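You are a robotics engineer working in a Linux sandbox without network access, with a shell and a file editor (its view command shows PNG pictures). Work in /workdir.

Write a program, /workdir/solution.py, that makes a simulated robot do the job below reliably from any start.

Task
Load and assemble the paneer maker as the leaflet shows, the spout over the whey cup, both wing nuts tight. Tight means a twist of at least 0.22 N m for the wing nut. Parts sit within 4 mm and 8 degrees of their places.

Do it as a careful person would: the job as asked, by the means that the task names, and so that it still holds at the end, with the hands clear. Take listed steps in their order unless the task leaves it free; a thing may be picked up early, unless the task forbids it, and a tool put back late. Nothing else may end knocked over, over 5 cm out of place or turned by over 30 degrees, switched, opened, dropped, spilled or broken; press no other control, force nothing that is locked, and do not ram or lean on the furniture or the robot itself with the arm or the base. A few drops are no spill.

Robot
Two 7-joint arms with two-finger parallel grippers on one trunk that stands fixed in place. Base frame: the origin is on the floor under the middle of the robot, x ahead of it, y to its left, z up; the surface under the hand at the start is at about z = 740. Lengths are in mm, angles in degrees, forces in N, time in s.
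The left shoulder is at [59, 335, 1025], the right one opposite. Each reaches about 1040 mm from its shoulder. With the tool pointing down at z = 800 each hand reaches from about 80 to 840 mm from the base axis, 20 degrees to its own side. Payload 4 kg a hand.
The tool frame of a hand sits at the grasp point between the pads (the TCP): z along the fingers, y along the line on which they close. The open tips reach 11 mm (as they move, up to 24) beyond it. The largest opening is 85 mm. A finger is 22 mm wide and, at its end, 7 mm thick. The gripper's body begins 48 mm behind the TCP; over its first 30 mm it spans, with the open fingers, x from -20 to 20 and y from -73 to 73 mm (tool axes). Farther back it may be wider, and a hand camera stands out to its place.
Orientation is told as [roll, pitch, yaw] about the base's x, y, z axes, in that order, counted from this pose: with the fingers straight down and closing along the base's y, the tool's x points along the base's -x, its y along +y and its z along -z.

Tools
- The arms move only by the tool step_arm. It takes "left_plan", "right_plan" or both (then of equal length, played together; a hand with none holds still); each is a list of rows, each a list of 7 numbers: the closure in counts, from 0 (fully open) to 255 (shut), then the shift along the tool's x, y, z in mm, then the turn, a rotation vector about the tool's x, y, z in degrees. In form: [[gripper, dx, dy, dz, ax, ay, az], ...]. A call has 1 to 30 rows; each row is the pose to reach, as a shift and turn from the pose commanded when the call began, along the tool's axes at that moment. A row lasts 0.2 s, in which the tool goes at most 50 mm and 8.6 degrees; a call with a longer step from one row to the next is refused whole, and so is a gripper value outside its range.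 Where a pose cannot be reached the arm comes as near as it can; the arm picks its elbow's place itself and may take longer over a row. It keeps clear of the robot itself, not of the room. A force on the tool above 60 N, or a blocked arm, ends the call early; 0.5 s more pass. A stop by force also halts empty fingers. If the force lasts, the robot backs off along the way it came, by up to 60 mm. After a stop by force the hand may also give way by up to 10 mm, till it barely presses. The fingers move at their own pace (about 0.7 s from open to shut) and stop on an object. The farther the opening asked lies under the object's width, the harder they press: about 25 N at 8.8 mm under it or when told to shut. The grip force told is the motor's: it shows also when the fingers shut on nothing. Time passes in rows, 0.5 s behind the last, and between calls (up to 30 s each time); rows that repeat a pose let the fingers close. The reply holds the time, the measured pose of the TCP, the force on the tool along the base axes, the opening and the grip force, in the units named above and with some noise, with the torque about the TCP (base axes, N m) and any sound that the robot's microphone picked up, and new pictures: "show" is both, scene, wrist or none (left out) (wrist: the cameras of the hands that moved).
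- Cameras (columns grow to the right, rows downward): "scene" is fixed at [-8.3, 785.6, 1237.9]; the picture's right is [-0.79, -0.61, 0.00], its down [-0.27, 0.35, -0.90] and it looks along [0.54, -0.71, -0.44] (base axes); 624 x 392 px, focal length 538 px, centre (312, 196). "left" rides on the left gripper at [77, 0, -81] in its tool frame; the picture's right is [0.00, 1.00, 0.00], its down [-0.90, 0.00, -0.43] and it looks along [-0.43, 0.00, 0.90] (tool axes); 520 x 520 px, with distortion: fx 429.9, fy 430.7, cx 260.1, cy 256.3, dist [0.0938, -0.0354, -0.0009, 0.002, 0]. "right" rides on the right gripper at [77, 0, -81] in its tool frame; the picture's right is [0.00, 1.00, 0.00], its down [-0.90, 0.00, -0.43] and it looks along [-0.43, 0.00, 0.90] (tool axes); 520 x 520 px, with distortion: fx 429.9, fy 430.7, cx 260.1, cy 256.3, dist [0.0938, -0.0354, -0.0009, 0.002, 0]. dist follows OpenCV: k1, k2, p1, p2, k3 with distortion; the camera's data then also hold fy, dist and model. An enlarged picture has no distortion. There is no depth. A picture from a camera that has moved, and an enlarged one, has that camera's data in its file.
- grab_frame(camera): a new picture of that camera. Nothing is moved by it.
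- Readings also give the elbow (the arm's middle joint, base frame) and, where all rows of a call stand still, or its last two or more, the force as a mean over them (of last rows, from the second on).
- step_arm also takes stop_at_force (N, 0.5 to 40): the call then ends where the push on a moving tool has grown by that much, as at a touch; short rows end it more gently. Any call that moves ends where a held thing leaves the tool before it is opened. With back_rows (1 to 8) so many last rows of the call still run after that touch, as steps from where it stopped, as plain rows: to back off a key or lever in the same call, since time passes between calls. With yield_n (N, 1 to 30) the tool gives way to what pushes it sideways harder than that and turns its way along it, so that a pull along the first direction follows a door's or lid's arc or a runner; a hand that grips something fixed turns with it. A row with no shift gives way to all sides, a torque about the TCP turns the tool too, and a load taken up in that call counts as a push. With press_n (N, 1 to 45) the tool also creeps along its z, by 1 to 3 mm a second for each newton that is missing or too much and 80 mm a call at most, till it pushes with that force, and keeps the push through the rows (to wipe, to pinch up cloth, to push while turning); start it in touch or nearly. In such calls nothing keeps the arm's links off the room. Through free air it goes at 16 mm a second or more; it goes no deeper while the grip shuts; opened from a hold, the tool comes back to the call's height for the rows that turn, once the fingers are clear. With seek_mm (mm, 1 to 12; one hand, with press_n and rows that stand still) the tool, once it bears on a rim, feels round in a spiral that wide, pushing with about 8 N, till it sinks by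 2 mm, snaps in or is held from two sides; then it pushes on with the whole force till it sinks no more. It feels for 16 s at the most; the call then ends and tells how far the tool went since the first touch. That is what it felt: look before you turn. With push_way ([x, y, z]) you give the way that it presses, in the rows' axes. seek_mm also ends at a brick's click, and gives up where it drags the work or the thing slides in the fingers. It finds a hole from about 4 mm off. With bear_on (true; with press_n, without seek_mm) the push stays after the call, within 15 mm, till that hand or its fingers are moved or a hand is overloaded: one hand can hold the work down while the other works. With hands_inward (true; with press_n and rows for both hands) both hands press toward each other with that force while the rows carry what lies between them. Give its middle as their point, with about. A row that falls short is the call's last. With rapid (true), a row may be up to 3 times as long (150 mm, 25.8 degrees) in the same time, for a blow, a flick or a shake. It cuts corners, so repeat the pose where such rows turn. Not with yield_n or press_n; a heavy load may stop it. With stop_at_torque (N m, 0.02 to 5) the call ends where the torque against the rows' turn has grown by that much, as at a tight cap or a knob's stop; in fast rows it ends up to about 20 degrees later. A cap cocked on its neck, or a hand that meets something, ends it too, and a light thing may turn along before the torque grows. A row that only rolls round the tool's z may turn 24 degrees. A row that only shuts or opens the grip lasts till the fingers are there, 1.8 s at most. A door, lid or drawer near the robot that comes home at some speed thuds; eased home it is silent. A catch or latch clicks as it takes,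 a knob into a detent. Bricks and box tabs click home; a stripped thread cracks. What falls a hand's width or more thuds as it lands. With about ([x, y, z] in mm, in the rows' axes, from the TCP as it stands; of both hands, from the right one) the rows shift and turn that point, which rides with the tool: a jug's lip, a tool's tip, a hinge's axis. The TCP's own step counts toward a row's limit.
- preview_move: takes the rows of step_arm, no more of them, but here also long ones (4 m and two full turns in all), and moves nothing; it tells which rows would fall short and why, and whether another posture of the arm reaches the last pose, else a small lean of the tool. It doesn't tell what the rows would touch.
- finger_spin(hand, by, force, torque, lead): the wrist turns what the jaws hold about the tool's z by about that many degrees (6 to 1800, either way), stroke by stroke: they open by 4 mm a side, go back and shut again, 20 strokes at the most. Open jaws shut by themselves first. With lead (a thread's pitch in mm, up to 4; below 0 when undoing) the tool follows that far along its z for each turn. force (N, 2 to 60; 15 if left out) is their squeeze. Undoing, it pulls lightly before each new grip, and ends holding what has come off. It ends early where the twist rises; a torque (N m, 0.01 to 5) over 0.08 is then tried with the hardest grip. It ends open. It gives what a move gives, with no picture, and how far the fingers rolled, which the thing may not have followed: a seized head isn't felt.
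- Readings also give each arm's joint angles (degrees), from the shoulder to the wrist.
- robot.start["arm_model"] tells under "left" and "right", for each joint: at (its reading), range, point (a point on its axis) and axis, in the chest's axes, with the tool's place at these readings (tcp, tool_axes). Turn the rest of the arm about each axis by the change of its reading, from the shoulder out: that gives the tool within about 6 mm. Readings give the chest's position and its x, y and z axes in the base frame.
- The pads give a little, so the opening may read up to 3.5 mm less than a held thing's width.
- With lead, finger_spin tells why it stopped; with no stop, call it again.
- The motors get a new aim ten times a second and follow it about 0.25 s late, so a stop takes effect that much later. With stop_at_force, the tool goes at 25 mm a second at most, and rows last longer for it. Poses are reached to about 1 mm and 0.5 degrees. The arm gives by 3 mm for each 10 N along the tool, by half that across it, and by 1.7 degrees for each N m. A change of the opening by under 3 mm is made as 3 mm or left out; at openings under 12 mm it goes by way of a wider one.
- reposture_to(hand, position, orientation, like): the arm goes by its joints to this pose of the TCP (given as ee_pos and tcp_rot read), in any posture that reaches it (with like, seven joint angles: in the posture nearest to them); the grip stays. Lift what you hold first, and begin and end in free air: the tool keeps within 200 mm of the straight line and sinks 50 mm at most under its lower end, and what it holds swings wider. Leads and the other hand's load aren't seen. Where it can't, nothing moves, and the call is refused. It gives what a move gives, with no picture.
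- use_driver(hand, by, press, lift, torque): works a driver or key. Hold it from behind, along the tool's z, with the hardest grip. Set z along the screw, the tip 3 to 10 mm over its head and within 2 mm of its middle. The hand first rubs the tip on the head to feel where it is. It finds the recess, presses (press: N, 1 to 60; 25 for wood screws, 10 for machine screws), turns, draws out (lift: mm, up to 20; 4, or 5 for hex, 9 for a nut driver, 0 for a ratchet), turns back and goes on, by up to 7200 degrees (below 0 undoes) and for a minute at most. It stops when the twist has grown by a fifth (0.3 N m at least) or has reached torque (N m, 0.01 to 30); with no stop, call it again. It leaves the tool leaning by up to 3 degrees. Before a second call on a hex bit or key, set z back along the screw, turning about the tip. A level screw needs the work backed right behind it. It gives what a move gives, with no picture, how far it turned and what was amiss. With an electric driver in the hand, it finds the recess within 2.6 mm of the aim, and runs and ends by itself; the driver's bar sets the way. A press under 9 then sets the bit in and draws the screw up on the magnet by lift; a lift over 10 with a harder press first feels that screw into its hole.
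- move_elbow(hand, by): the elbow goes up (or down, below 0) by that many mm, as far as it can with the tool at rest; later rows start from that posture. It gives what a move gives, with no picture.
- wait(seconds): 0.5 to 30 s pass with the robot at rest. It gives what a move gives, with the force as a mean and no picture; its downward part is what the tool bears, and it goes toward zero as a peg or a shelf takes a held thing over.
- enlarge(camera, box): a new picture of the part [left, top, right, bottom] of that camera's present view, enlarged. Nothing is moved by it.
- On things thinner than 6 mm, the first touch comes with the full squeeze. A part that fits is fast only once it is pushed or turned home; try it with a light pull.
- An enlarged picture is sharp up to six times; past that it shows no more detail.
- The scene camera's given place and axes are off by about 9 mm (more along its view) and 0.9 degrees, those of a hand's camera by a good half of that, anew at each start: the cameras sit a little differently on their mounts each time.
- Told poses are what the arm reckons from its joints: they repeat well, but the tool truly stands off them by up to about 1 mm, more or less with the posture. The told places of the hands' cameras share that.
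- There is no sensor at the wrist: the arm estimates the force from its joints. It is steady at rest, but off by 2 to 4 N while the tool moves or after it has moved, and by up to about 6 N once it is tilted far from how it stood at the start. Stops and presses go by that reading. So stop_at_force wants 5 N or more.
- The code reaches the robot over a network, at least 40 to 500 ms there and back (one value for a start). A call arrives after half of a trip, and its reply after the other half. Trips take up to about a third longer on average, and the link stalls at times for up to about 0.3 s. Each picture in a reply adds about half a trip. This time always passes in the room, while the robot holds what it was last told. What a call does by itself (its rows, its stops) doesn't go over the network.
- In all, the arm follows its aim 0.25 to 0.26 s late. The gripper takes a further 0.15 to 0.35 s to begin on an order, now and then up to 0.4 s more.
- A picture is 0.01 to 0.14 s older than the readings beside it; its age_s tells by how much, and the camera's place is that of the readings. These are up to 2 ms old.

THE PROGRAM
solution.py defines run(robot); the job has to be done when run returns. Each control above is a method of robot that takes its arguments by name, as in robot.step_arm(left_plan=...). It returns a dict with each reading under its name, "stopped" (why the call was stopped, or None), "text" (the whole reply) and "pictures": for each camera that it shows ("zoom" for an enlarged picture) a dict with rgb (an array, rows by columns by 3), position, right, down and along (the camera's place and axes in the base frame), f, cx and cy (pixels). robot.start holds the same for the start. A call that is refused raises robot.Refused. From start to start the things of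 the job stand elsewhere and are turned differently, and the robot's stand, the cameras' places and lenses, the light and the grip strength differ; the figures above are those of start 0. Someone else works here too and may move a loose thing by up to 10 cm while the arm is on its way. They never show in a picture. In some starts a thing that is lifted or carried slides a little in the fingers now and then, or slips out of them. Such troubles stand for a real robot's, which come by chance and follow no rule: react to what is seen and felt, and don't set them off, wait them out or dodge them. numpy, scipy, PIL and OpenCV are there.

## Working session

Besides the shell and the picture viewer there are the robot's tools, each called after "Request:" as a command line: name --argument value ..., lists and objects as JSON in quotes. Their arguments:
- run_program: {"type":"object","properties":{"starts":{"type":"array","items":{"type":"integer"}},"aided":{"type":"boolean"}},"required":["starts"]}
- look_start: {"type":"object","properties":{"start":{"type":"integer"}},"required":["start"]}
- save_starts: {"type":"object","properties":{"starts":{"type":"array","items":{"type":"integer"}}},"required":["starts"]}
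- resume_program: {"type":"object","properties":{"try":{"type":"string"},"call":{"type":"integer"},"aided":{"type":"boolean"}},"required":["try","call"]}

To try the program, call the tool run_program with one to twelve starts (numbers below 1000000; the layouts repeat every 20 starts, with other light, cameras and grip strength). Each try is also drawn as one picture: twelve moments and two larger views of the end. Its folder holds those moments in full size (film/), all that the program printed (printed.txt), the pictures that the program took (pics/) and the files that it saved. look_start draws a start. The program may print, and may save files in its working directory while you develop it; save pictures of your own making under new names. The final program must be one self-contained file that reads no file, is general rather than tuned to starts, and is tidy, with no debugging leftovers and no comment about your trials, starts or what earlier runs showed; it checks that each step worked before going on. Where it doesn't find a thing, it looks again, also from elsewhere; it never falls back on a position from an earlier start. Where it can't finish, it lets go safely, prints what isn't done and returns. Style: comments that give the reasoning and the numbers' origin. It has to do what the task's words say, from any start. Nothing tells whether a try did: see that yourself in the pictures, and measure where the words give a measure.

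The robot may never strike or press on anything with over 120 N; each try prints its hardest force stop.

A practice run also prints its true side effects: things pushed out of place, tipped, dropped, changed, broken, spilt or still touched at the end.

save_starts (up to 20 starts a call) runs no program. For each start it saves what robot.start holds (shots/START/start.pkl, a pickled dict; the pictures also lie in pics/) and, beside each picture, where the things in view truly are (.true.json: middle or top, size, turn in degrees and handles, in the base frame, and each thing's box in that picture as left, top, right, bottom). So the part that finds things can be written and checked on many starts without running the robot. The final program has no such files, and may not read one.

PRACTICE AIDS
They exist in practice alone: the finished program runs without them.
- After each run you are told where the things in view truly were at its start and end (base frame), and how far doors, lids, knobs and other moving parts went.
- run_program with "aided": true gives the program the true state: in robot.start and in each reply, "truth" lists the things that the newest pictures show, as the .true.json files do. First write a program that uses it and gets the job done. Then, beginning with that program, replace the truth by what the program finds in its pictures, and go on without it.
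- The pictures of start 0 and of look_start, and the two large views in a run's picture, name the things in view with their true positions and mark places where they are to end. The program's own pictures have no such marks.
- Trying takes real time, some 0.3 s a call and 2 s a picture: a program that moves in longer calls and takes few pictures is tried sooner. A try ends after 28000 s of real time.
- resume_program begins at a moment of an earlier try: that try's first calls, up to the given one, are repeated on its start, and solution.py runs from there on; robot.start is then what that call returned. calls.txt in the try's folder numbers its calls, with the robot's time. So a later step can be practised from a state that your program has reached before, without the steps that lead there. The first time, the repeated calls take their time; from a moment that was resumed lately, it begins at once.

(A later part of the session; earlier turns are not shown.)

```bash
cd /workdir && cat src/50_plan.py src/60_worker.py
```

```text
# ---------------------------------------------------------------- how to take hold

class Grip:
    """How a kind of part is held. width: across the jaws. top: the height of the gripped faces' upper end.
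    bites: how far the tips reach down these faces, the best first. spots: where on the part, with a cost."""

    def __init__(self, width, top, bites, spots=((0, np.eye(4)),), most_lean=150, soft=False):
        self.width, self.top, self.bites, self.spots, self.most_lean = width, top, bites, spots, most_lean
        # The jaws press fully when asked for 9 mm less than the width. Curd gives 0.8 N for each millimetre
        # and is spoilt from 7 N, so 5 mm hold it with ten times its weight and do it no harm.
        self.soft, self.ask = soft, max(0, width - (5 if soft else 11))

    def holds(self, arm):
        return arm.squeeze > 0.8 if self.soft else max(1.5, self.width - 6) < arm.opening < self.width + 3

    def styles(self):
        """(cost, tool pose in the part's frame), cheapest first. The hand may lean about the line on which
        the jaws close; a thin part is then taken near the pads' lower corner."""
        styles = []
        for (cost, spot), (rank, bite), lean, aside in itertools.product(
                self.spots, enumerate(self.bites), LEANS[np.abs(LEANS) <= self.most_lean], (0, 7, -7)):
            beyond = max(bite / 2, 4 * (abs(lean) > 50))      # from the side, the tips must pass the part's middle
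            pose = (spot @ shift(0, 0, self.top - bite / 2) @ turn(lean * EY) @ FINGERS_DOWN
                    @ shift(aside, 0, beyond - tip_reach(self.width)))
            styles.append((cost + 0.8 * rank + abs(aside) / 12 + min((lean / 25) ** 2, abs(lean) / 21), pose))
        return sorted(styles, key=lambda style: style[0])


LEANS = np.r_[-150:-30:15, -30:30:10, 30:151:15]
GRIPS = {
    CUP: Grip(41, 24.5, (14, 10)),
    # The dish is wider than the jaws open, so they pinch its wall, away from the spout.
    DISH: Grip(3.6, 15.5, (10, 7.5), [(0, turn(a * EZ) @ shift(0, 43.8, 0) @ flip)
                                      for a in range(-150, 151, 15) for flip in EITHER_WAY], most_lean=20),
    DISC: Grip(53.6, 8, (6.5, 5, 3.5)),
    CAKE: Grip(51.6, 15.5, (13.5, 11, 8), soft=True),
    HOOP: Grip(62, 62, (20, 12)),
    FOLLOWER: Grip(50, 36, (12, 8)),
    BAR: Grip(32, 14, (12, 9.5, 7), [(abs(x) / 25, shift(x, 0, 0)) for x in (0, 20, -20, 40, -40)], most_lean=60),
    SEAT: Grip(26, 8, (6.5, 5, 3.5)),
    SPRING: Grip(18, 30, (16, 12)),
    WASHER: Grip(23, 5, (3.8, 2.8)),
    NUT: Grip(39.6, 19.7, (13.5, 11, 8.5), [(0, turn(90 * EZ))])}      # by the ends of its wings
# Grips that only serve to lay a part elsewhere. A lying nut tips onto one wing, which leaves a finger no room,
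# so it is taken by the ends of its hub. A bar that stands on its edge is taken by its broad faces.
SIDE_GRIPS = {NUT: Grip(16.5, HUB_RADIUS, (12, 9, 5), [(0, shift(0, 0, 8.5) @ turn(90 * EX))], most_lean=60),
              BAR: Grip(14, 16, (20,), [(0, shift(0, 0, 7) @ turn(90 * EX))], most_lean=30)}
# Ways to come at a part: a cost, how far each finger stands off, and how askew the jaws are. They right the part.
APPROACHES = (0, 6.0, [0]), (1.5, 3.0, [0]), (3, 4.0, [6, -6])
ROUGH_APPROACHES = *APPROACHES, (5, 5.0, [14, -14]), (7, 6.0, [24, -24])

BACK_OFF = 42.0       # the hand waits and looks so far short of a grasp
LOOK_HEIGHT = 22.0    # from so far above its entry, a held part no longer hides the post under it
RELEASE = 1.5         # each finger opens so far to let go


def crowding(worker, pose, part, grip, sweep):
    """A cost for how near the hand comes to other things while it holds a part; infinite where it touches."""
    bench, width = worker.bench, grip.width
    slack = 2.0 * (part is worker.held)      # the plan's margins are there to be used once the part is in hand
    tips = Thing(fingers(width, sweep), pose)
    under = tips.gap(bench.firm)
    if under + slack < 0.4:
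        return np.inf
    beside = tips.gap([other for other in bench.loose if other is not part])
    above = min(thing.gap(bench.things(part)) for thing in (Thing(hand_body(width + 2 * sweep), pose), worker.forearm(pose)))
    if beside < 1 or above + slack < 4:
        return np.inf
    return 2 * (ramp(under, 0.4, -1.6) + ramp(beside, 10, 1) + ramp(above, 14, 2))


def easiest(worker, poses, passes, more_cost, limit):
    """(cost, pose) for the cheapest of these tool poses, if under the limit. The hand has to reach the
    poses that it passes on its way to each, too."""
    strain = np.max([worker.strain(some) for some in (poses, *passes)], 0)
    best = np.inf, None
    for index in np.argsort(strain):
        if strain[index] + 0.1 >= min(best[0], limit):
            break
        cost = strain[index] + more_cost(poses[index])
        if cost < min(best[0], limit):
            best = cost, poses[index]
    return best


def plan_release(worker, part, grip, style, place, limit=np.inf):
    """(cost, tool pose) for setting a part down at a place when it is held in this style."""
    goal = worker.bench.goal(place)
    poses = goal @ place.spins @ style

    def more_cost(pose):      # the flatter the camera looks, the less it tells about where the place is
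        slant = angle_between((pose @ MOUNT - goal)[:3, 3], EZ)
        return 3 * ramp(slant, 45, 90) * place.on_base + crowding(worker, pose, part, grip, RELEASE)

    return easiest(worker, poses, [shift(0, 0, place.entry + LOOK_HEIGHT) @ poses], more_cost, limit)


def right_way_up(part):
    """The part, told with its z upward if both of its ends are alike."""
    if part.shape.either_end_up and part.pose[2, 2] < 0:
        part.pose = part.pose @ turned_about(part.shape.middle, 180 * EX)
    return part


Plan = collections.namedtuple("Plan", "cost worker place grip style grasp sweep release")


def plan_transfer(worker, part, grip, place):
    """The cheapest way for a hand to take a part to a place in one grip; None if there is none.
    With no place, any way to get hold of the part will do."""
    kind = part.shape
    # Heights from different pictures disagree by a millimetre, so plan with the part right on its support.
    sink = np.clip(part.gap(worker.bench.firm), -3, 3)
    twins = shift(0, 0, -sink) @ part.pose @ kind.twins
    if kind.either_end_up and tilt_of(part.pose) > 60:
        twins = np.vstack([twins, twins @ turned_about(kind.middle, 180 * EX)])
    pinch = (tip_reach(grip.width) - 3) * EZ
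    best, limit = None, np.inf
    for cost, style in grip.styles:
        for penalty, sweep, skews in APPROACHES if place else ROUGH_APPROACHES:
            poses = np.vstack([twins @ style @ turned_about(pinch, skew * EX) for skew in skews])
            poses = poses[poses[:, 2, 2] < -0.45]
            if cost + penalty >= limit or not len(poses):
                continue
            taking, grasp = easiest(worker, poses, [poses @ shift(0, 0, -BACK_OFF), shift(0, 0, BACK_OFF) @ poses],
                                    lambda pose: penalty + crowding(worker, pose, part, grip, sweep), limit - cost)
            if grasp is not None:
                putting, release = plan_release(worker, part, grip, style, place, limit - cost - taking) if place else (0, grasp)
                if release is not None:
                    best = Plan(cost + taking + putting, worker, place, grip, style, shift(0, 0, sink) @ grasp, sweep, release)
                    limit = best.cost - 0.3      # only a clearly better way is worth more search
                break
    return best


def as_it_lies(part):
    """The pose of a part that keeps its tilt, rests over the origin and has its top toward the robot."""
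    pose = turn((180 - heading(part.pose[:, 2])) * EZ) @ shift(-part.middle) @ part.pose
    return shift(0, 0, -carry(pose, part.shape.skin)[:, 2].min()) @ pose


# ---------------------------------------------------------------- an arm at work

TOUCH = 7.0               # N; the force reading wanders by up to 4 N while the arm moves
TRAVEL_HEIGHT = 890.0     # the TCP crosses the table no lower, so that a held hoop clears a standing one


@functools.cache
def sight_lines(distance):
    """Directions to look in, and for each the tool poses that look at the origin that way."""
    directions = [-pose[:3, 2] for pose in leaning((0, 1), (20, 8), (36, 12), (52, 12))]
    return np.array(directions), np.array([[aimed_at(np.zeros(3), direction, distance, roll)
                                            for roll in range(0, 360, 30)] for direction in directions])


def level_axes(tool):
    """The level directions along the pads, toward the camera, and across them."""
    return level(heading(tool[:3, 1]) + np.array([90, 0]))


def descent(seat, height, place):
    """The poses from a height down to a seat. Under its thread a post leaves a bore only 0.6 mm of play,
    which is about as much as the arm strays, so there the way winds slowly round."""
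    poses = [shift(0, 0, height) @ seat] * 2
    while height > 0:
        narrow = place.on_post and abs(place.entry - THREAD - height) < 4
        height = max(0, height - (0.35 if narrow else 1.8))
        poses.append(shift(height * EZ + 0.6 * narrow * level(60.0 * len(poses))) @ seat)
    return poses


class Worker(Arm):
    """An arm that minds what stands on the table, and moves parts."""

    def __init__(self, robot, side, bench):
        super().__init__(robot, side, bench.wall)
        self.bench = bench
        self.held = None      # the part in the jaws, with its pose in the tool frame
        self.grip = None      # how it is held
        self.chance = np.random.default_rng(0)

    # -------- getting about

    @property
    def parking(self):
        """High before the shoulder or farther out, so that the other arm has the base to itself."""
        out = max([SHOULDER[1], *(self.sign * board.middle[1] + 100 for board in self.bench.boards)])
        return shift(310, self.sign * out, 1100) @ turn(180 * EZ) @ FINGERS_DOWN

    def load(self, pose):
        """What the hand holds at this pose, as a list."""
        return [Thing(self.held.shape, pose @ self.held.pose, self.held.score)] if self.held else []

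    def look(self, things=(), margin=0.0):
        view = super().look(things, margin)
        view.screens += self.load(view.tool)
        return view

    def room(self, pose):
        opening, things = round(self.opening), self.bench.things()
        return min(thing.gap(things) for thing in (Thing(fingers(opening), pose), Thing(hand_body(opening), pose),
                                                   self.forearm(pose), *self.load(pose)))

    def easy_pose(self, near, height):
        """An upright pose in the middle of the joints' ranges, toward a point but never outward."""
        out = self.sign * min(self.sign * heading(near - self.shoulder), 0)
        return shift(*(self.shoulder + 420 * level(out))[:2], height) @ turn((out + 180) * EZ) @ FINGERS_DOWN

    def raised(self, pose, height):
        """The pose lifted to a height, then drawn to the middle of the joints' ranges as far as it needs."""
        pose = shift(0, 0, max(0, height - pose[2, 3])) @ pose
        poses = [pose] + between(pose, self.easy_pose(carry(pose, -WRIST_TO_TCP * EZ), pose[2, 3]), 10, 4)
        return poses[np.argmax(self.leeway(poses) > -1)]

    def route(self, end):
        """Poses that lead up, across and down to the end, at the least height that is clear; else None."""
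        start, step = self.aim, 30 if self.held else 40
        tight = min(self.room(start), self.room(end), 5) - 1.5      # going up or down, no worse than at the ends
        lowest = min(start[2, 3], end[2, 3])
        if length((end - start)[:2, 3]) > 60:
            lowest = max(lowest, TRAVEL_HEIGHT)
        for detour in ([], [self.easy_pose(end[:3, 3], 1100)]):
            for height in np.arange(lowest, max(lowest, 1140) + 1, 35):
                corners = [start, self.raised(start, height), *detour, self.raised(end, height), end]
                legs = [self.way(a, b, step) for a, b in itertools.pairwise(corners)]
                if None in legs:
                    continue
                across = [corners[1]] + sum(legs[1:-1], [])
                if (all(self.room(pose) > 12 for pose in across[::-4] + across)
                        and all(self.room(pose) > tight for pose in legs[0] + legs[-1])):
                    # The arm follows a row late, so each corner is given twice to keep it from being cut.
                    return [pose for leg, a in zip(legs, corners) if not np.allclose(a, leg[-1]) for pose in leg + leg[-1:]]
        return None

    def untangle(self):
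        """The arm picks its own posture and can work itself into a corner; high up, it takes the planned one."""
        self.move(self.raised(self.aim, CLEAR_HEIGHT + 50), 30)
        if self.room(self.pose) >= FAR:
            self.reposture(self.easy_pose(self.pose[:3, 3], CLEAR_HEIGHT + 50))

    def travel(self, end):
        for again in (False, True):
            if again or abs(self.joints[2]) > 75:
                self.untangle()
            poses = self.route(end)
            arrived = poses is not None and self.play(poses)
            self.check_hold()
            if arrived:
                return
            trace("stuck", dict(note=(poses is None, self.stopped, self.joints)))
        raise Setback("the arm cannot get there")

    def park(self):
        if length((self.pose - self.parking)[:3, 3]) > 20:
            self.travel(self.parking)

    def tour(self, thing, distance=230):
        """Stop at two places from which the camera sees a thing, at least 33 degrees apart."""
        directions, poses = (np.concatenate(pair) for pair in zip(sight_lines(distance), sight_lines(distance + 90)))
        poses = shift(thing.middle) @ poses
        hidden = np.zeros(len(directions))
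        points = thing.skin[::len(thing.shape.skin) // 60 + 1]
        for index, direction in enumerate(directions):
            hidden[index] = np.any([other.blocks(points, thing.middle - distance * direction)
                                    for other in self.bench.blockers(thing)], 0).mean()
        # A little chance makes a second look differ from the first.
        costs = 4 * hidden + 0.8 * (np.arange(len(hidden)) >= len(hidden) / 2) + 0.4 * self.chance.random(len(hidden))
        costs = (costs + 1 + directions[:, 2])[:, None] + self.strain(poses.reshape(-1, 4, 4)).reshape(len(poses), -1) / 2
        for _ in range(2):
            turning = np.linalg.norm(poses[..., :3, :3] - self.pose[:3, :3], axis=(2, 3)) / 2
            for index in zip(*np.unravel_index(np.argsort(costs + turning, None), costs.shape)):
                if costs[index] == np.inf:
                    raise Setback("there is no place to look from")
                if self.room(poses[index]) > 18:
                    break
            self.travel(poses[index])
            if not self.held:
                self.set_opening(FULL_OPENING)      # out of the picture
            yield
            costs[directions @ directions[index[0]] > np.cos(np.radians(33))] = np.inf

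    # -------- taking and putting

    def check_hold(self):
        """A part that has left the jaws is noted as lying somewhere under them."""
        if self.held and not self.grip.holds(self):
            part, = self.load(self.pose)
            self.held = None
            raise Lost(f"the {part.shape.name} is not in the fingers", part)

    def feel_to(self, poses):
        """Go slowly through the poses till something is in the way. Returns how much of the way is left."""
        self.play(poses, stop_at_force=TOUCH)
        self.check_hold()
        return length((poses[-1] - self.pose)[:3, 3]) if self.stopped else 0.0

    def pick(self, part, plan):
        bench, grip = self.bench, plan.grip
        self.set_opening(max(grip.width + 2 * plan.sweep, 13))     # under 12 mm the jaws go by way of a wider opening
        self.travel(plan.grasp @ shift(0, 0, -BACK_OFF))
        view = self.look([part], 10)
        seen = fit(part, [view], bench.blockers(part), 2.5, (2, 2, 0.1, 1, 1, 2))
        trace("pregrasp", locals())
        if seen.score < 0.35 * part.score:
            raise Setback(f"the {part.shape.name} is no longer where it was")
        grasp = shift((seen.middle - part.middle) / 2) @ plan.grasp      # both looks count alike
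        close = grasp @ shift(0, 0, -6)
        left = self.feel_to(between(self.aim, close, 4) + between(close, grasp, 1.5))
        if left > 2.5:
            self.move(grasp @ shift(0, 0, -BACK_OFF), 10)
            raise Setback(f"the fingers met something {left:.0f} mm short of the {part.shape.name}")
        if left:
            self.move(shift(0, 0, 0.8) @ self.aim, 2)
        self.set_opening(grip.ask)
        trace("grip", locals())
        if not grip.holds(self):
            width = self.opening
            self.set_opening(max(width, grip.width) + 10)
            self.move(grasp @ shift(0, 0, -BACK_OFF), 10)
            raise Setback(f"the jaws closed to {width:.0f} mm, which is not the {part.shape.name}")
        bench.loose.remove(part)
        self.grip = grip
        self.held = Thing(part.shape, inverse(self.pose) @ grasp @ inverse(plan.style), part.score)
        self.held.pose[1, 3] = inverse(plan.style)[1, 3]       # the jaws have centred it
        self.move(shift(0, 0, BACK_OFF) @ self.aim, 8)
        self.check_hold()

    def measure_hold(self, view):
        """See how the part sits in the jaws. It can slide along the pads and swing between them."""
        held, grip = self.held, self.grip
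        squashed = np.diag([1, self.opening / grip.width if grip.soft else 1, 1, 1]) @ held.pose
        pinch = (tip_reach(self.opening) - 3) * EZ
        view = copy.copy(view)
        view.screens = view.screens[:1]      # the fingers alone

        def fitted(slide, swung, reach, spread):
            pose = shift(0, 0, -slide) @ view.tool @ turned_about(pinch, swung * EY) @ squashed
            return fit(Thing(held.shape, pose), [view], [], reach, spread, view.tool[:3, :3])

        # One picture tells little about the distance, so the depth in the jaws is kept unless the part has moved.
        seen = fitted(0, 0, 2, (0.6, 0.25, 0.08, 0.4, 1, 0.6))
        if seen.score < 0.7 * held.score or length(seen.middle - carry(view.tool @ squashed, held.shape.middle)) > 1:
            other = best_of(fitted(slide, swung, 3.5, (3, 1, 3, 2, 8, 3)) for slide in (0, 3, 6, 10) for swung in (0, 15, -15))
            if other.score > 1.15 * seen.score + 0.03:
                seen = other
        trace("hold", locals())
        if seen.score > GLIMPSED:
            held.pose = inverse(view.tool) @ seen.pose @ inverse(squashed) @ held.pose

    def hover(self, place, release):
        """The poses over a place to look from; aside of it if the held part would hide the guides.
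        A post is first looked at from as nearly above as can be, where its height does not matter."""
        above = shift(0, 0, place.entry + LOOK_HEIGHT) @ release
        tops = [guide.skin[guide.shape.skin[:, 2] > guide.shape.skin[:, 2].max() - 1] for guide in self.bench.guides(place)]
        poses = [shift(aside @ level_axes(release)) @ above
                 for aside in sorted(itertools.product(range(-80, 81, 10), repeat=2), key=length) if tops]

        def serves(pose):
            screens = *self.load(pose), Thing(fingers(round(self.opening)), pose)
            hidden = min(np.any([~in_frame(pose, top), *(screen.blocks(top, (pose @ MOUNT)[:3, 3]) for screen in screens)], 0).mean()
                         for top in tops)
            return hidden < (0.1 if place.on_post else 0.6) and self.leeway(pose)[0] > -3 and self.room(pose) > 5

        def slant(pose):
            return min(angle_between((pose @ MOUNT)[:3, 3] - top.mean(0), EZ) for top in tops)

        return [next(filter(serves, some), above) for some in ([sorted(poses, key=slant)] if place.on_post else []) + [poses]]

    def lined_up(self, place, goal):
        """The tool pose, nearest to the present one, that has the held part at the goal."""
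        now = self.pose @ self.held.pose
        if place.spins is ALL_ROUND:
            wanted = turn(swing(now[:3, 2], goal[:3, 2])) @ now
            wanted[:3, 3] = goal[:3, 3]
        else:
            wanted = max(goal @ place.spins, key=lambda pose: (pose * now)[:3, :3].sum())
        return wanted @ inverse(self.held.pose)

    def lower(self, release, place):
        """Lower the held part to its seat. Returns False, back at the height to look from, if it will not go."""
        entry = place.entry
        above = shift(0, 0, entry + 4) @ release
        self.play(between(self.aim, shift(0, 0, 8) @ above, 10, 3) + [above] * 2)
        self.check_hold()
        # A part that catches is tried a little aside, first along the pads, where its hold is least sure.
        for nudge in [(0, 0), (-1, 0), (1, 0), (0, 1), (0, -1), (-1, -1), (-1, 1), (1, 1), (1, -1), (2, 0), (-2, 0)]:
            seat = shift(0.8 * np.array(nudge) @ level_axes(release) + 0.3 * EZ) @ release
            left = self.feel_to(descent(seat, self.aim[2, 3] + 2.5 * any(nudge) - seat[2, 3], place))
            trace("lower", locals())
            if left <= 2.5 or self.grip.soft:      # curd is never pushed twice
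                return True
        self.move(shift(0, 0, entry + LOOK_HEIGHT) @ release, 6)
        self.check_hold()
        return False

    def let_go(self, rise):
        """Open the jaws and draw the hand up."""
        self.held = None
        self.set_opening(max(self.grip.width, self.opening, 10) + 2 * RELEASE)
        self.move(shift(0, 0, rise) @ self.aim, 8)
```

```bash
cd /workdir && cat src/65_nuts.py src/70_job.py
```

```text
# ---------------------------------------------------------------- screwing down a wing nut
# A rigid grip would drag the light base about. So the jaws stay loosely round the hub, as a fork,
# and the pads' edges push the wings.

FORK, CLEAR_OF_WINGS = 22, 50     # openings; the hub is 15.4 mm wide and the wings span 39.6 mm
STROKE = 180 + 38                 # half a turn, and the play before the pads' edges meet the wings
BRISK = 12                        # degrees a row; any faster and the whole arm swings to help the wrist
NUT_SEAT = 195.0                  # the top of the washer
# The task asks for 0.22 N m. A reading errs by 0.1 N m, anew after each move, so a mean of three has to be well over.
TIGHT = 0.5


def fork_pose(worker, nut):
    """Where the strokes begin: upright if the arm reaches, and with the last joint's range evenly shared."""
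    poses = shift(nut.middle) @ np.array([lean @ spin for lean in leaning((0, 1), (5, 8), (10, 12)) for spin in ALL_ROUND])
    poses = poses @ FINGERS_DOWN @ shift(0, 0, -tip_reach(FORK))
    pose = easiest(worker, poses, [poses @ turn(STROKE * EZ), poses @ turn(STROKE / 2 * EZ), poses @ shift(0, 0, -20)],
                   lambda pose: 0, np.inf)[1]
    if pose is None:
        raise Setback("the wing nut is out of reach")
    return pose


def follow_nut(worker, nut):
    """The nut as it sits now. It can only have turned and sunk, unless the base has been moved."""
    view = worker.look([nut], 14)
    for turns in (range(0, 180, 10), [0]):
        nut = best_of(fit(Thing(NUT, nut.pose @ turn(angle * EZ)), [view], [], 2, (0.5, 0.5, 2, 0.1, 0.1, 10)) for angle in turns)
    trace("nut", locals())
    if nut.score < SEEN:
        raise Setback("the wing nut is not between the fingers")
    return nut


def felt_twist(worker):
    """The mean resistance over three small turns."""
    return np.mean([worker.roll(1.5, 1.5) for _ in range(3)])


def turn_gently(worker, angle, idle):
    """Turn the fork, and stop if the nut comes tight. idle: what the twist reads without load."""
    for step in np.diff(spaced(0, angle, 30)):
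        worker.roll(step, 5, stop_at_torque=0.4)
        for _ in range(8):
            if worker.squeeze < 1.7:      # a nut that resists with 0.3 N m pries at the jaws with about 2 N
                break
            twist = felt_twist(worker) - idle
            trace("twist", dict(note=(twist, worker.squeeze, worker.opening)))
            if twist > TIGHT:
                return True
    return False


def screw_down(worker, nut):
    """Turn a nut on its post till it is tight on the washer. Returns it as it then sits."""
    home = fork_pose(worker, nut)
    worker.set_opening(CLEAR_OF_WINGS)
    worker.travel(home @ shift(0, 0, -20))
    home = shift(-nut.middle) @ home
    idle, tight, resisted = [], False, False
    for _ in range(24):      # it has 8 mm to go, at 1.25 mm a turn
        nut = follow_nut(worker, nut)
        gap = nut.pose[2, 3] - TABLE - NUT_SEAT
        if tight:
            break
        if worker.feel_to(between(worker.aim, shift(nut.middle) @ home, 4)) > 2.5:
            break
        start = (heading((inverse(worker.aim) @ nut.pose)[:, 0]) + 20) % 180 - 20
        idle.append(worker.roll(start, BRISK))
        worker.set_opening(FORK)
        if gap < 1.8 or resisted:
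            tight = turn_gently(worker, STROKE - start, np.mean(idle))
        else:
            worker.roll(STROKE - start, BRISK, stop_at_torque=0.55)
            resisted = bool(worker.stopped)
        worker.set_opening(CLEAR_OF_WINGS)
        idle.append(worker.roll(30 - (heading((inverse(home) @ worker.aim)[:, 0]) + 30) % 360, BRISK))
    worker.move(worker.aim @ shift(0, 0, -20), 8)
    if not tight or gap > 2:
        raise Setback("the wing nut has not come tight on its washer")
    return nut


# ---------------------------------------------------------------- the job

ATTEMPTS = 12
EASY = 14      # plans that cost more than this hold the part badly, or pass close by other things
SPOT = Shape(Tube(100, 0, 1))      # a patch of the table to look at


class Job:
    """The leaflet's steps, done by one arm at a time."""

    def __init__(self, robot):
        self.bench = Bench()
        self.workers = [Worker(robot, side, self.bench) for side in ("left", "right")]
        self.worker = self.workers[0]
        self.base_seen_by = None
        self.tight_nuts = 0

    def engage(self, worker):
        if worker is not self.worker:
            self.worker.park()
            self.worker = worker
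        return worker

    def nearest_worker(self, point):
        return min(self.workers, key=lambda worker: length((point - worker.shoulder)[:2]) - 80 * (worker is self.worker))

    # -------- finding things

    def set_up(self):
        for worker in self.workers:
            worker.move(shift(0, 0, 1120 - worker.pose[2, 3]) @ worker.pose, 40)
            worker.reposture(worker.parking)
        points, views = [], []
        for worker in self.workers:
            points.append(calibrate(worker))
            views += self.overview(worker, 0)
        self.bench.leaflet = leaflet_from(np.vstack(points))
        self.bench.base, *self.bench.boards = (self.find_fixture(kind, views) for kind in (BASE, *LAID_OUT))
        self.bench.place_wall()
        for board in self.bench.boards:
            self.survey(board.middle, LAID_OUT[board.shape], spilt=False)

    def overview(self, worker, aside):
        """Pictures of an arm's half of the table, from above all that stands there."""
        poses = [aimed_at(np.array([x + aside, worker.sign * (y - aside), TABLE]), (0, worker.sign * slant, -1), 450, 180)
                 for y, slant in ((120, 0), (380, 0.12)) for x in (640, 420)]
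        views = [worker.look() for pose in poses if worker.reposture(pose)]
        worker.reposture(worker.parking)
        return views

    def find_fixture(self, kind, views):
        """The base or a board in the overview, or else in new ones from other places."""
        def under_eye(places, view):
            away = np.array([np.linalg.norm(places - other.eye, axis=1) for other in views])
            return away[views.index(view)] < away.min(0) + 12

        for aside in (50, -50, 90, None):
            found = sightings(kind, kind.rests, TABLE, views, [self.bench.leaflet], under_eye)
            trace("fixture", locals())
            if found and found[0].score > SEEN:
                return found[0]
            if aside:
                self.worker.park()
                views = [view for worker in self.workers for view in self.overview(worker, aside)]
        raise Setback(f"the {kind.name} is nowhere to be seen")

    def survey(self, middle, kinds, spilt):
        """Look for parts round a point of the table; if they may have been spilt, in any pose."""
        bench, worker = self.bench, self.engage(self.nearest_worker(middle))
        views = []
        for _ in worker.tour(Thing(SPOT, shift(*middle[:2], TABLE + BOARD_THICKNESS)), 440):
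            views += [worker.look()] + (worker.look_in_quarters() if min(kind.radius for kind in kinds) < 25 else [])
        for index, board in enumerate(bench.boards):
            if length((board.middle - middle)[:2]) < 100:
                seen = checked(board, views, bench.blockers(), 6)
                bench.boards[index] = seen if seen.score > SEEN else board
        others = [bench.leaflet, bench.base, *bench.fitted.values()]
        found = []
        for kind, (height, bears) in itertools.product(kinds, bench.floors()[:None if spilt else 1]):
            found += sightings(kind, kind.rests + kind.spills * spilt, height, views, others,
                               lambda places, view: (np.abs(places - middle)[:, :2].max(1) < 210) & bears(places))
        bench.take_stock(found)
        trace("survey", locals())

    def find(self, kind):
        """A loose part of this kind, first one that lies in the way on the base. A missing one is looked for
        where it was last; if none at all is known, the search widens."""
        def known(least):
            return [part for part in bench.loose if part.shape is kind and part.score > least]

        bench = self.bench
        last = [(doubt.middle, bench.wanted(kind)) for doubt in bench.doubts if doubt.shape is kind][-1:]
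        own, other = (board.middle for board in sorted(bench.boards, key=lambda board: kind not in LAID_OUT[board.shape]))
        wider = [own, bench.base.middle, other, own + 150 * unit(own - other), other + 150 * unit(other - own),
                 own + 150 * EX, other + 150 * EX]
        for spot, enough in last + [(spot, 1) for spot in wider]:
            if len(known(SEEN)) < enough and all(length((spot - done)[:2]) > 70 for done in bench.searched):
                bench.searched.append(spot)
                self.survey(spot, [kind], spilt=True)
        if not known(GLIMPSED):
            bench.searched = []
            raise Setback(f"no {kind.name} is to be seen")
        return max(known(GLIMPSED), key=lambda part: part.score + (part.gap([bench.base, *bench.fitted.values()]) < 2))

    def examine(self, part):
        """Look closely at a loose part from two sides, and put it on record as seen."""
        bench, worker = self.bench, self.worker
        views = [worker.look([part], 18) for _ in worker.tour(part)]
        seen = right_way_up(recognise(part, views, bench.blockers(part)))
        trace("examine", locals())
        bench.loose.remove(part)
        if seen.score < SEEN or seen.gap(bench.firm) < -9 or seen.gap(bench.things()) > 5:
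            raise Lost(f"the {part.shape.name} is not where it seemed to be", part)
        bench.loose.append(seen)
        return seen

    def measure_base(self, views=(), close=()):
        """Measure the base with the arm at work. It stands loose, so it may have shifted, a little or far."""
        bench, worker = self.bench, self.worker
        seen = checked(bench.base, views, bench.blockers(bench.base), 6)
        for distance in (300, 440):
            if seen.score > SEEN:
                break
            views = [worker.look() for _ in worker.tour(bench.base, distance)]
            seen = checked(bench.base, views, bench.blockers(bench.base), 10)
            if seen.score <= SEEN:
                seen = best_of([seen, *sightings(BASE, BASE.rests, TABLE, views, [bench.leaflet], lambda places, view: True)])
        trace("base", locals())
        if seen.score <= SEEN:
            raise Setback("the base is nowhere to be seen")
        bench.move_base(seen)
        bench.move_base(checked(seen, views, bench.blockers(seen), 2.5))
        for place in (AT_RING, AT_PINS):
            mark = bench.marks.setdefault(place, Thing(place.kind, bench.goal(place)))
            others = bench.blockers(bench.base)
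            for pair in filter(None, (close, views)):
                if all(view.shows(mark.skin, others).mean() > 0.6 for view in pair):
                    seen = fit(mark, pair, others, 2, (1, 1, 1, 0.01, 0.01, 0.01))
                    bench.marks[place] = seen if seen.score > SEEN else mark
                    trace("mark", locals())
                    break
        self.base_seen_by = worker

    # -------- fitting a part

    def plan(self, part, place, workers):
        """The best plan that takes the part to its place, or else to a spot where it can be taken better."""
        def cheapest(thing, grip, target, some):
            plans = [plan_transfer(worker, thing, grip, target) for worker in some]
            return min(filter(None, plans), key=lambda plan: plan.cost + 1.5 * (plan.worker is not self.worker), default=None)

        bench, kind = self.bench, part.shape
        direct = cheapest(part, GRIPS[kind], place, workers)
        if direct:
            return direct
        goal = bench.goal(place)[:3, 3]
        near = (goal + part.middle + self.nearest_worker(part.middle).parking[:3, 3]) / 3
        holds = {grip: cheapest(part, grip, None, workers) for grip in (SIDE_GRIPS.get(kind), GRIPS[kind]) if grip}
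        ways = [(GRIPS[kind], bench.free_spots(part, near)[:24:4])]
        ways += [(grip, bench.edge_spots(part, near)[:24]) for grip in holds if kind is NUT]
        for grip, spot in [(grip, spot) for grip, spots in ways for spot in spots if holds[grip]]:
            aside = cheapest(part, grip, spot, workers)
            onward = aside and cheapest(Thing(kind, aside.release @ inverse(aside.style)), GRIPS[kind], place, self.workers)
            if onward and onward.cost < EASY:
                return aside
        for anyhow in filter(None, holds.values()):
            return anyhow
        part.score /= 2      # its twin gets its turn first, which may make room
        raise Setback(f"there is no way to take the {kind.name}")

    def fetch(self, place):
        """Take up a part for this place. Returns where it is to go next, if anywhere in particular."""
        part = self.find(place.kind)
        worker, workers = self.nearest_worker(part.middle), self.workers
        while True:
            # The arms' frames differ by a millimetre or two, so each goes by its own pictures.
            if self.engage(worker) is not self.base_seen_by:
                self.measure_base()
            part = self.examine(part)
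            if self.bench.sits(place, part):
                self.bench.loose.remove(part)
                return self.bench.count_as_fitted(place, part)
            plan = self.plan(part, place, workers)
            trace("plan", locals())
            if plan.worker is worker:
                worker.pick(part, plan)
                self.bench.searched = []
                return plan.place
            worker, workers = plan.worker, [plan.worker]

    def sight_goal(self, place, release):
        """With the held part over its place, measure both from where the hand stands, so that the errors of
        arm and camera cancel. Returns the goal, or None if the base is no longer there."""
        bench, worker = self.bench, self.worker
        guides, views = bench.guides(place), []
        for pose in worker.hover(place, release):
            worker.travel(pose)
            views.append(worker.look(worker.load(worker.pose) + guides, 8))
        view = views[-1]
        worker.measure_hold(view)
        if not guides:
            return place.pose
        spread = (1, 1, 1 if place.on_post else 0.3, 0.01, 0.01, 0.01)
        seen = [fit(guide, views, bench.blockers(bench.base), 2.5, spread) for guide in guides]
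        moved = np.average([new.middle - old.middle for new, old in zip(seen, guides)], 0,
                           [(new.score + 1e-3) ** 2 * view.scale_at(new.middle) ** 4 for new in seen])
        trace("goal", locals())
        return shift(moved) @ bench.goal(place) if best_of(seen).score > GLIMPSED and length(moved) < 3 else None

    def put(self, place):
        """Set the held part down at a place. Returns it as it was left."""
        worker = self.worker
        for _ in range(3):
            release = plan_release(worker, worker.held, worker.grip, inverse(worker.held.pose), place)[1]
            if release is None:
                break
            goal = self.sight_goal(place, release)
            if goal is not None:
                release = worker.lined_up(place, goal)
                if crowding(worker, release, worker.held, worker.grip, 0.0) == np.inf:
                    continue
                part, = worker.load(release)
                try:
                    seated = worker.lower(release, place)
                except Lost:
                    seated = True      # from right over its place it has most likely fallen in; a look will tell
                if seated:
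                    worker.let_go(place.entry + LOOK_HEIGHT + 10)
                    self.bench.loose.append(part)
                    return part
            self.measure_base()
        raise Setback(f"the {place.kind.name} does not go into its place")

    def put_aside(self):
        """Lay the held part on a free spot: upright if the hand can, else as it hangs, from as low as can be."""
        bench, worker = self.bench, self.worker
        part, = worker.load(worker.pose)
        near = (worker.pose + worker.parking)[:3, 3] / 2
        for lying in [None] + [shift(0, 0, fall) @ as_it_lies(part) for fall in (0, 4, 10, 20, 40)]:
            for spot in bench.free_spots(part, near, lying)[:60:2]:
                if plan_release(worker, worker.held, worker.grip, inverse(worker.held.pose), spot)[1] is not None:
                    return self.put(spot)
        raise Setback("there is no free spot on the boards")

    def inspect(self, place, part):
        """See that a part sits at its place, and count it as fitted if so."""
        bench, worker = self.bench, self.worker
        for _ in range(3):
            wide, close = zip(*[(worker.look(), worker.look([part, *bench.guides(place)], 10)) for _ in worker.tour(part)])
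            self.measure_base(wide, close)
            seen = right_way_up(recognise(part, close, bench.blockers(part)))
            trace("inspect", locals())
            if bench.sits(place, seen):
                bench.loose.remove(part)
                bench.count_as_fitted(place, seen)
                return
        raise Setback(f"the {part.shape.name} does not sit right")

    def fit_part(self, place):
        for _ in range(ATTEMPTS):
            try:
                if self.worker.held:
                    self.put_aside()
                target = self.fetch(place)
                part = target and self.put(target)
                if target is place:
                    self.inspect(place, part)
            except Setback as why:
                print(f"Trying again: {why}.")
                if isinstance(why, Lost):
                    self.bench.doubts.append(why.part)
            if place in self.bench.fitted:
                return
        raise Setback(f"the {place.kind.name} could not be fitted")

    def tighten(self, place):
        bench = self.bench
        for _ in range(3):
            try:
                worker = self.engage(min(self.workers, key=lambda one: length(bench.fitted[place].middle - one.shoulder)))
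                self.measure_base()
                nut = bench.fitted[place]
                nut = recognise(nut, [worker.look([nut], 10) for _ in worker.tour(nut)], bench.blockers(nut))
                bench.fitted[place] = screw_down(worker, nut)
                self.tight_nuts += 1
                return
            except Setback as why:
                print(f"Trying again: {why}.")
        raise Setback("a wing nut could not be tightened")

    def do(self):
        self.set_up()
        for place in PLACES:
            trace("step", locals())
            self.fit_part(place)
        trace("step", dict(self=self, place=None))
        for place in PLACES[-2:]:
            self.tighten(place)

    def undone(self):
        return ([f"fitting a {place.kind.name}" for place in PLACES if place not in self.bench.fitted]
                + ["tightening a wing nut"] * (NUT.count - self.tight_nuts))

    def clear_hands(self):
        """Lay down what is still held, and draw the hand back."""
        try:
            if self.worker.held:
                self.put_aside()
            self.worker.park()
        except Setback as why:
            print(f"The hand is not drawn back, as {why}.")


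def run(robot):
    job = Job(robot)
    try:
        job.do()
        print("The paneer maker is loaded and assembled, and both wing nuts are tight.")
    except Setback as why:
        print(f"Stopped, as {why}. Not done: {', '.join(job.undone())}.")
    job.clear_hands()
```

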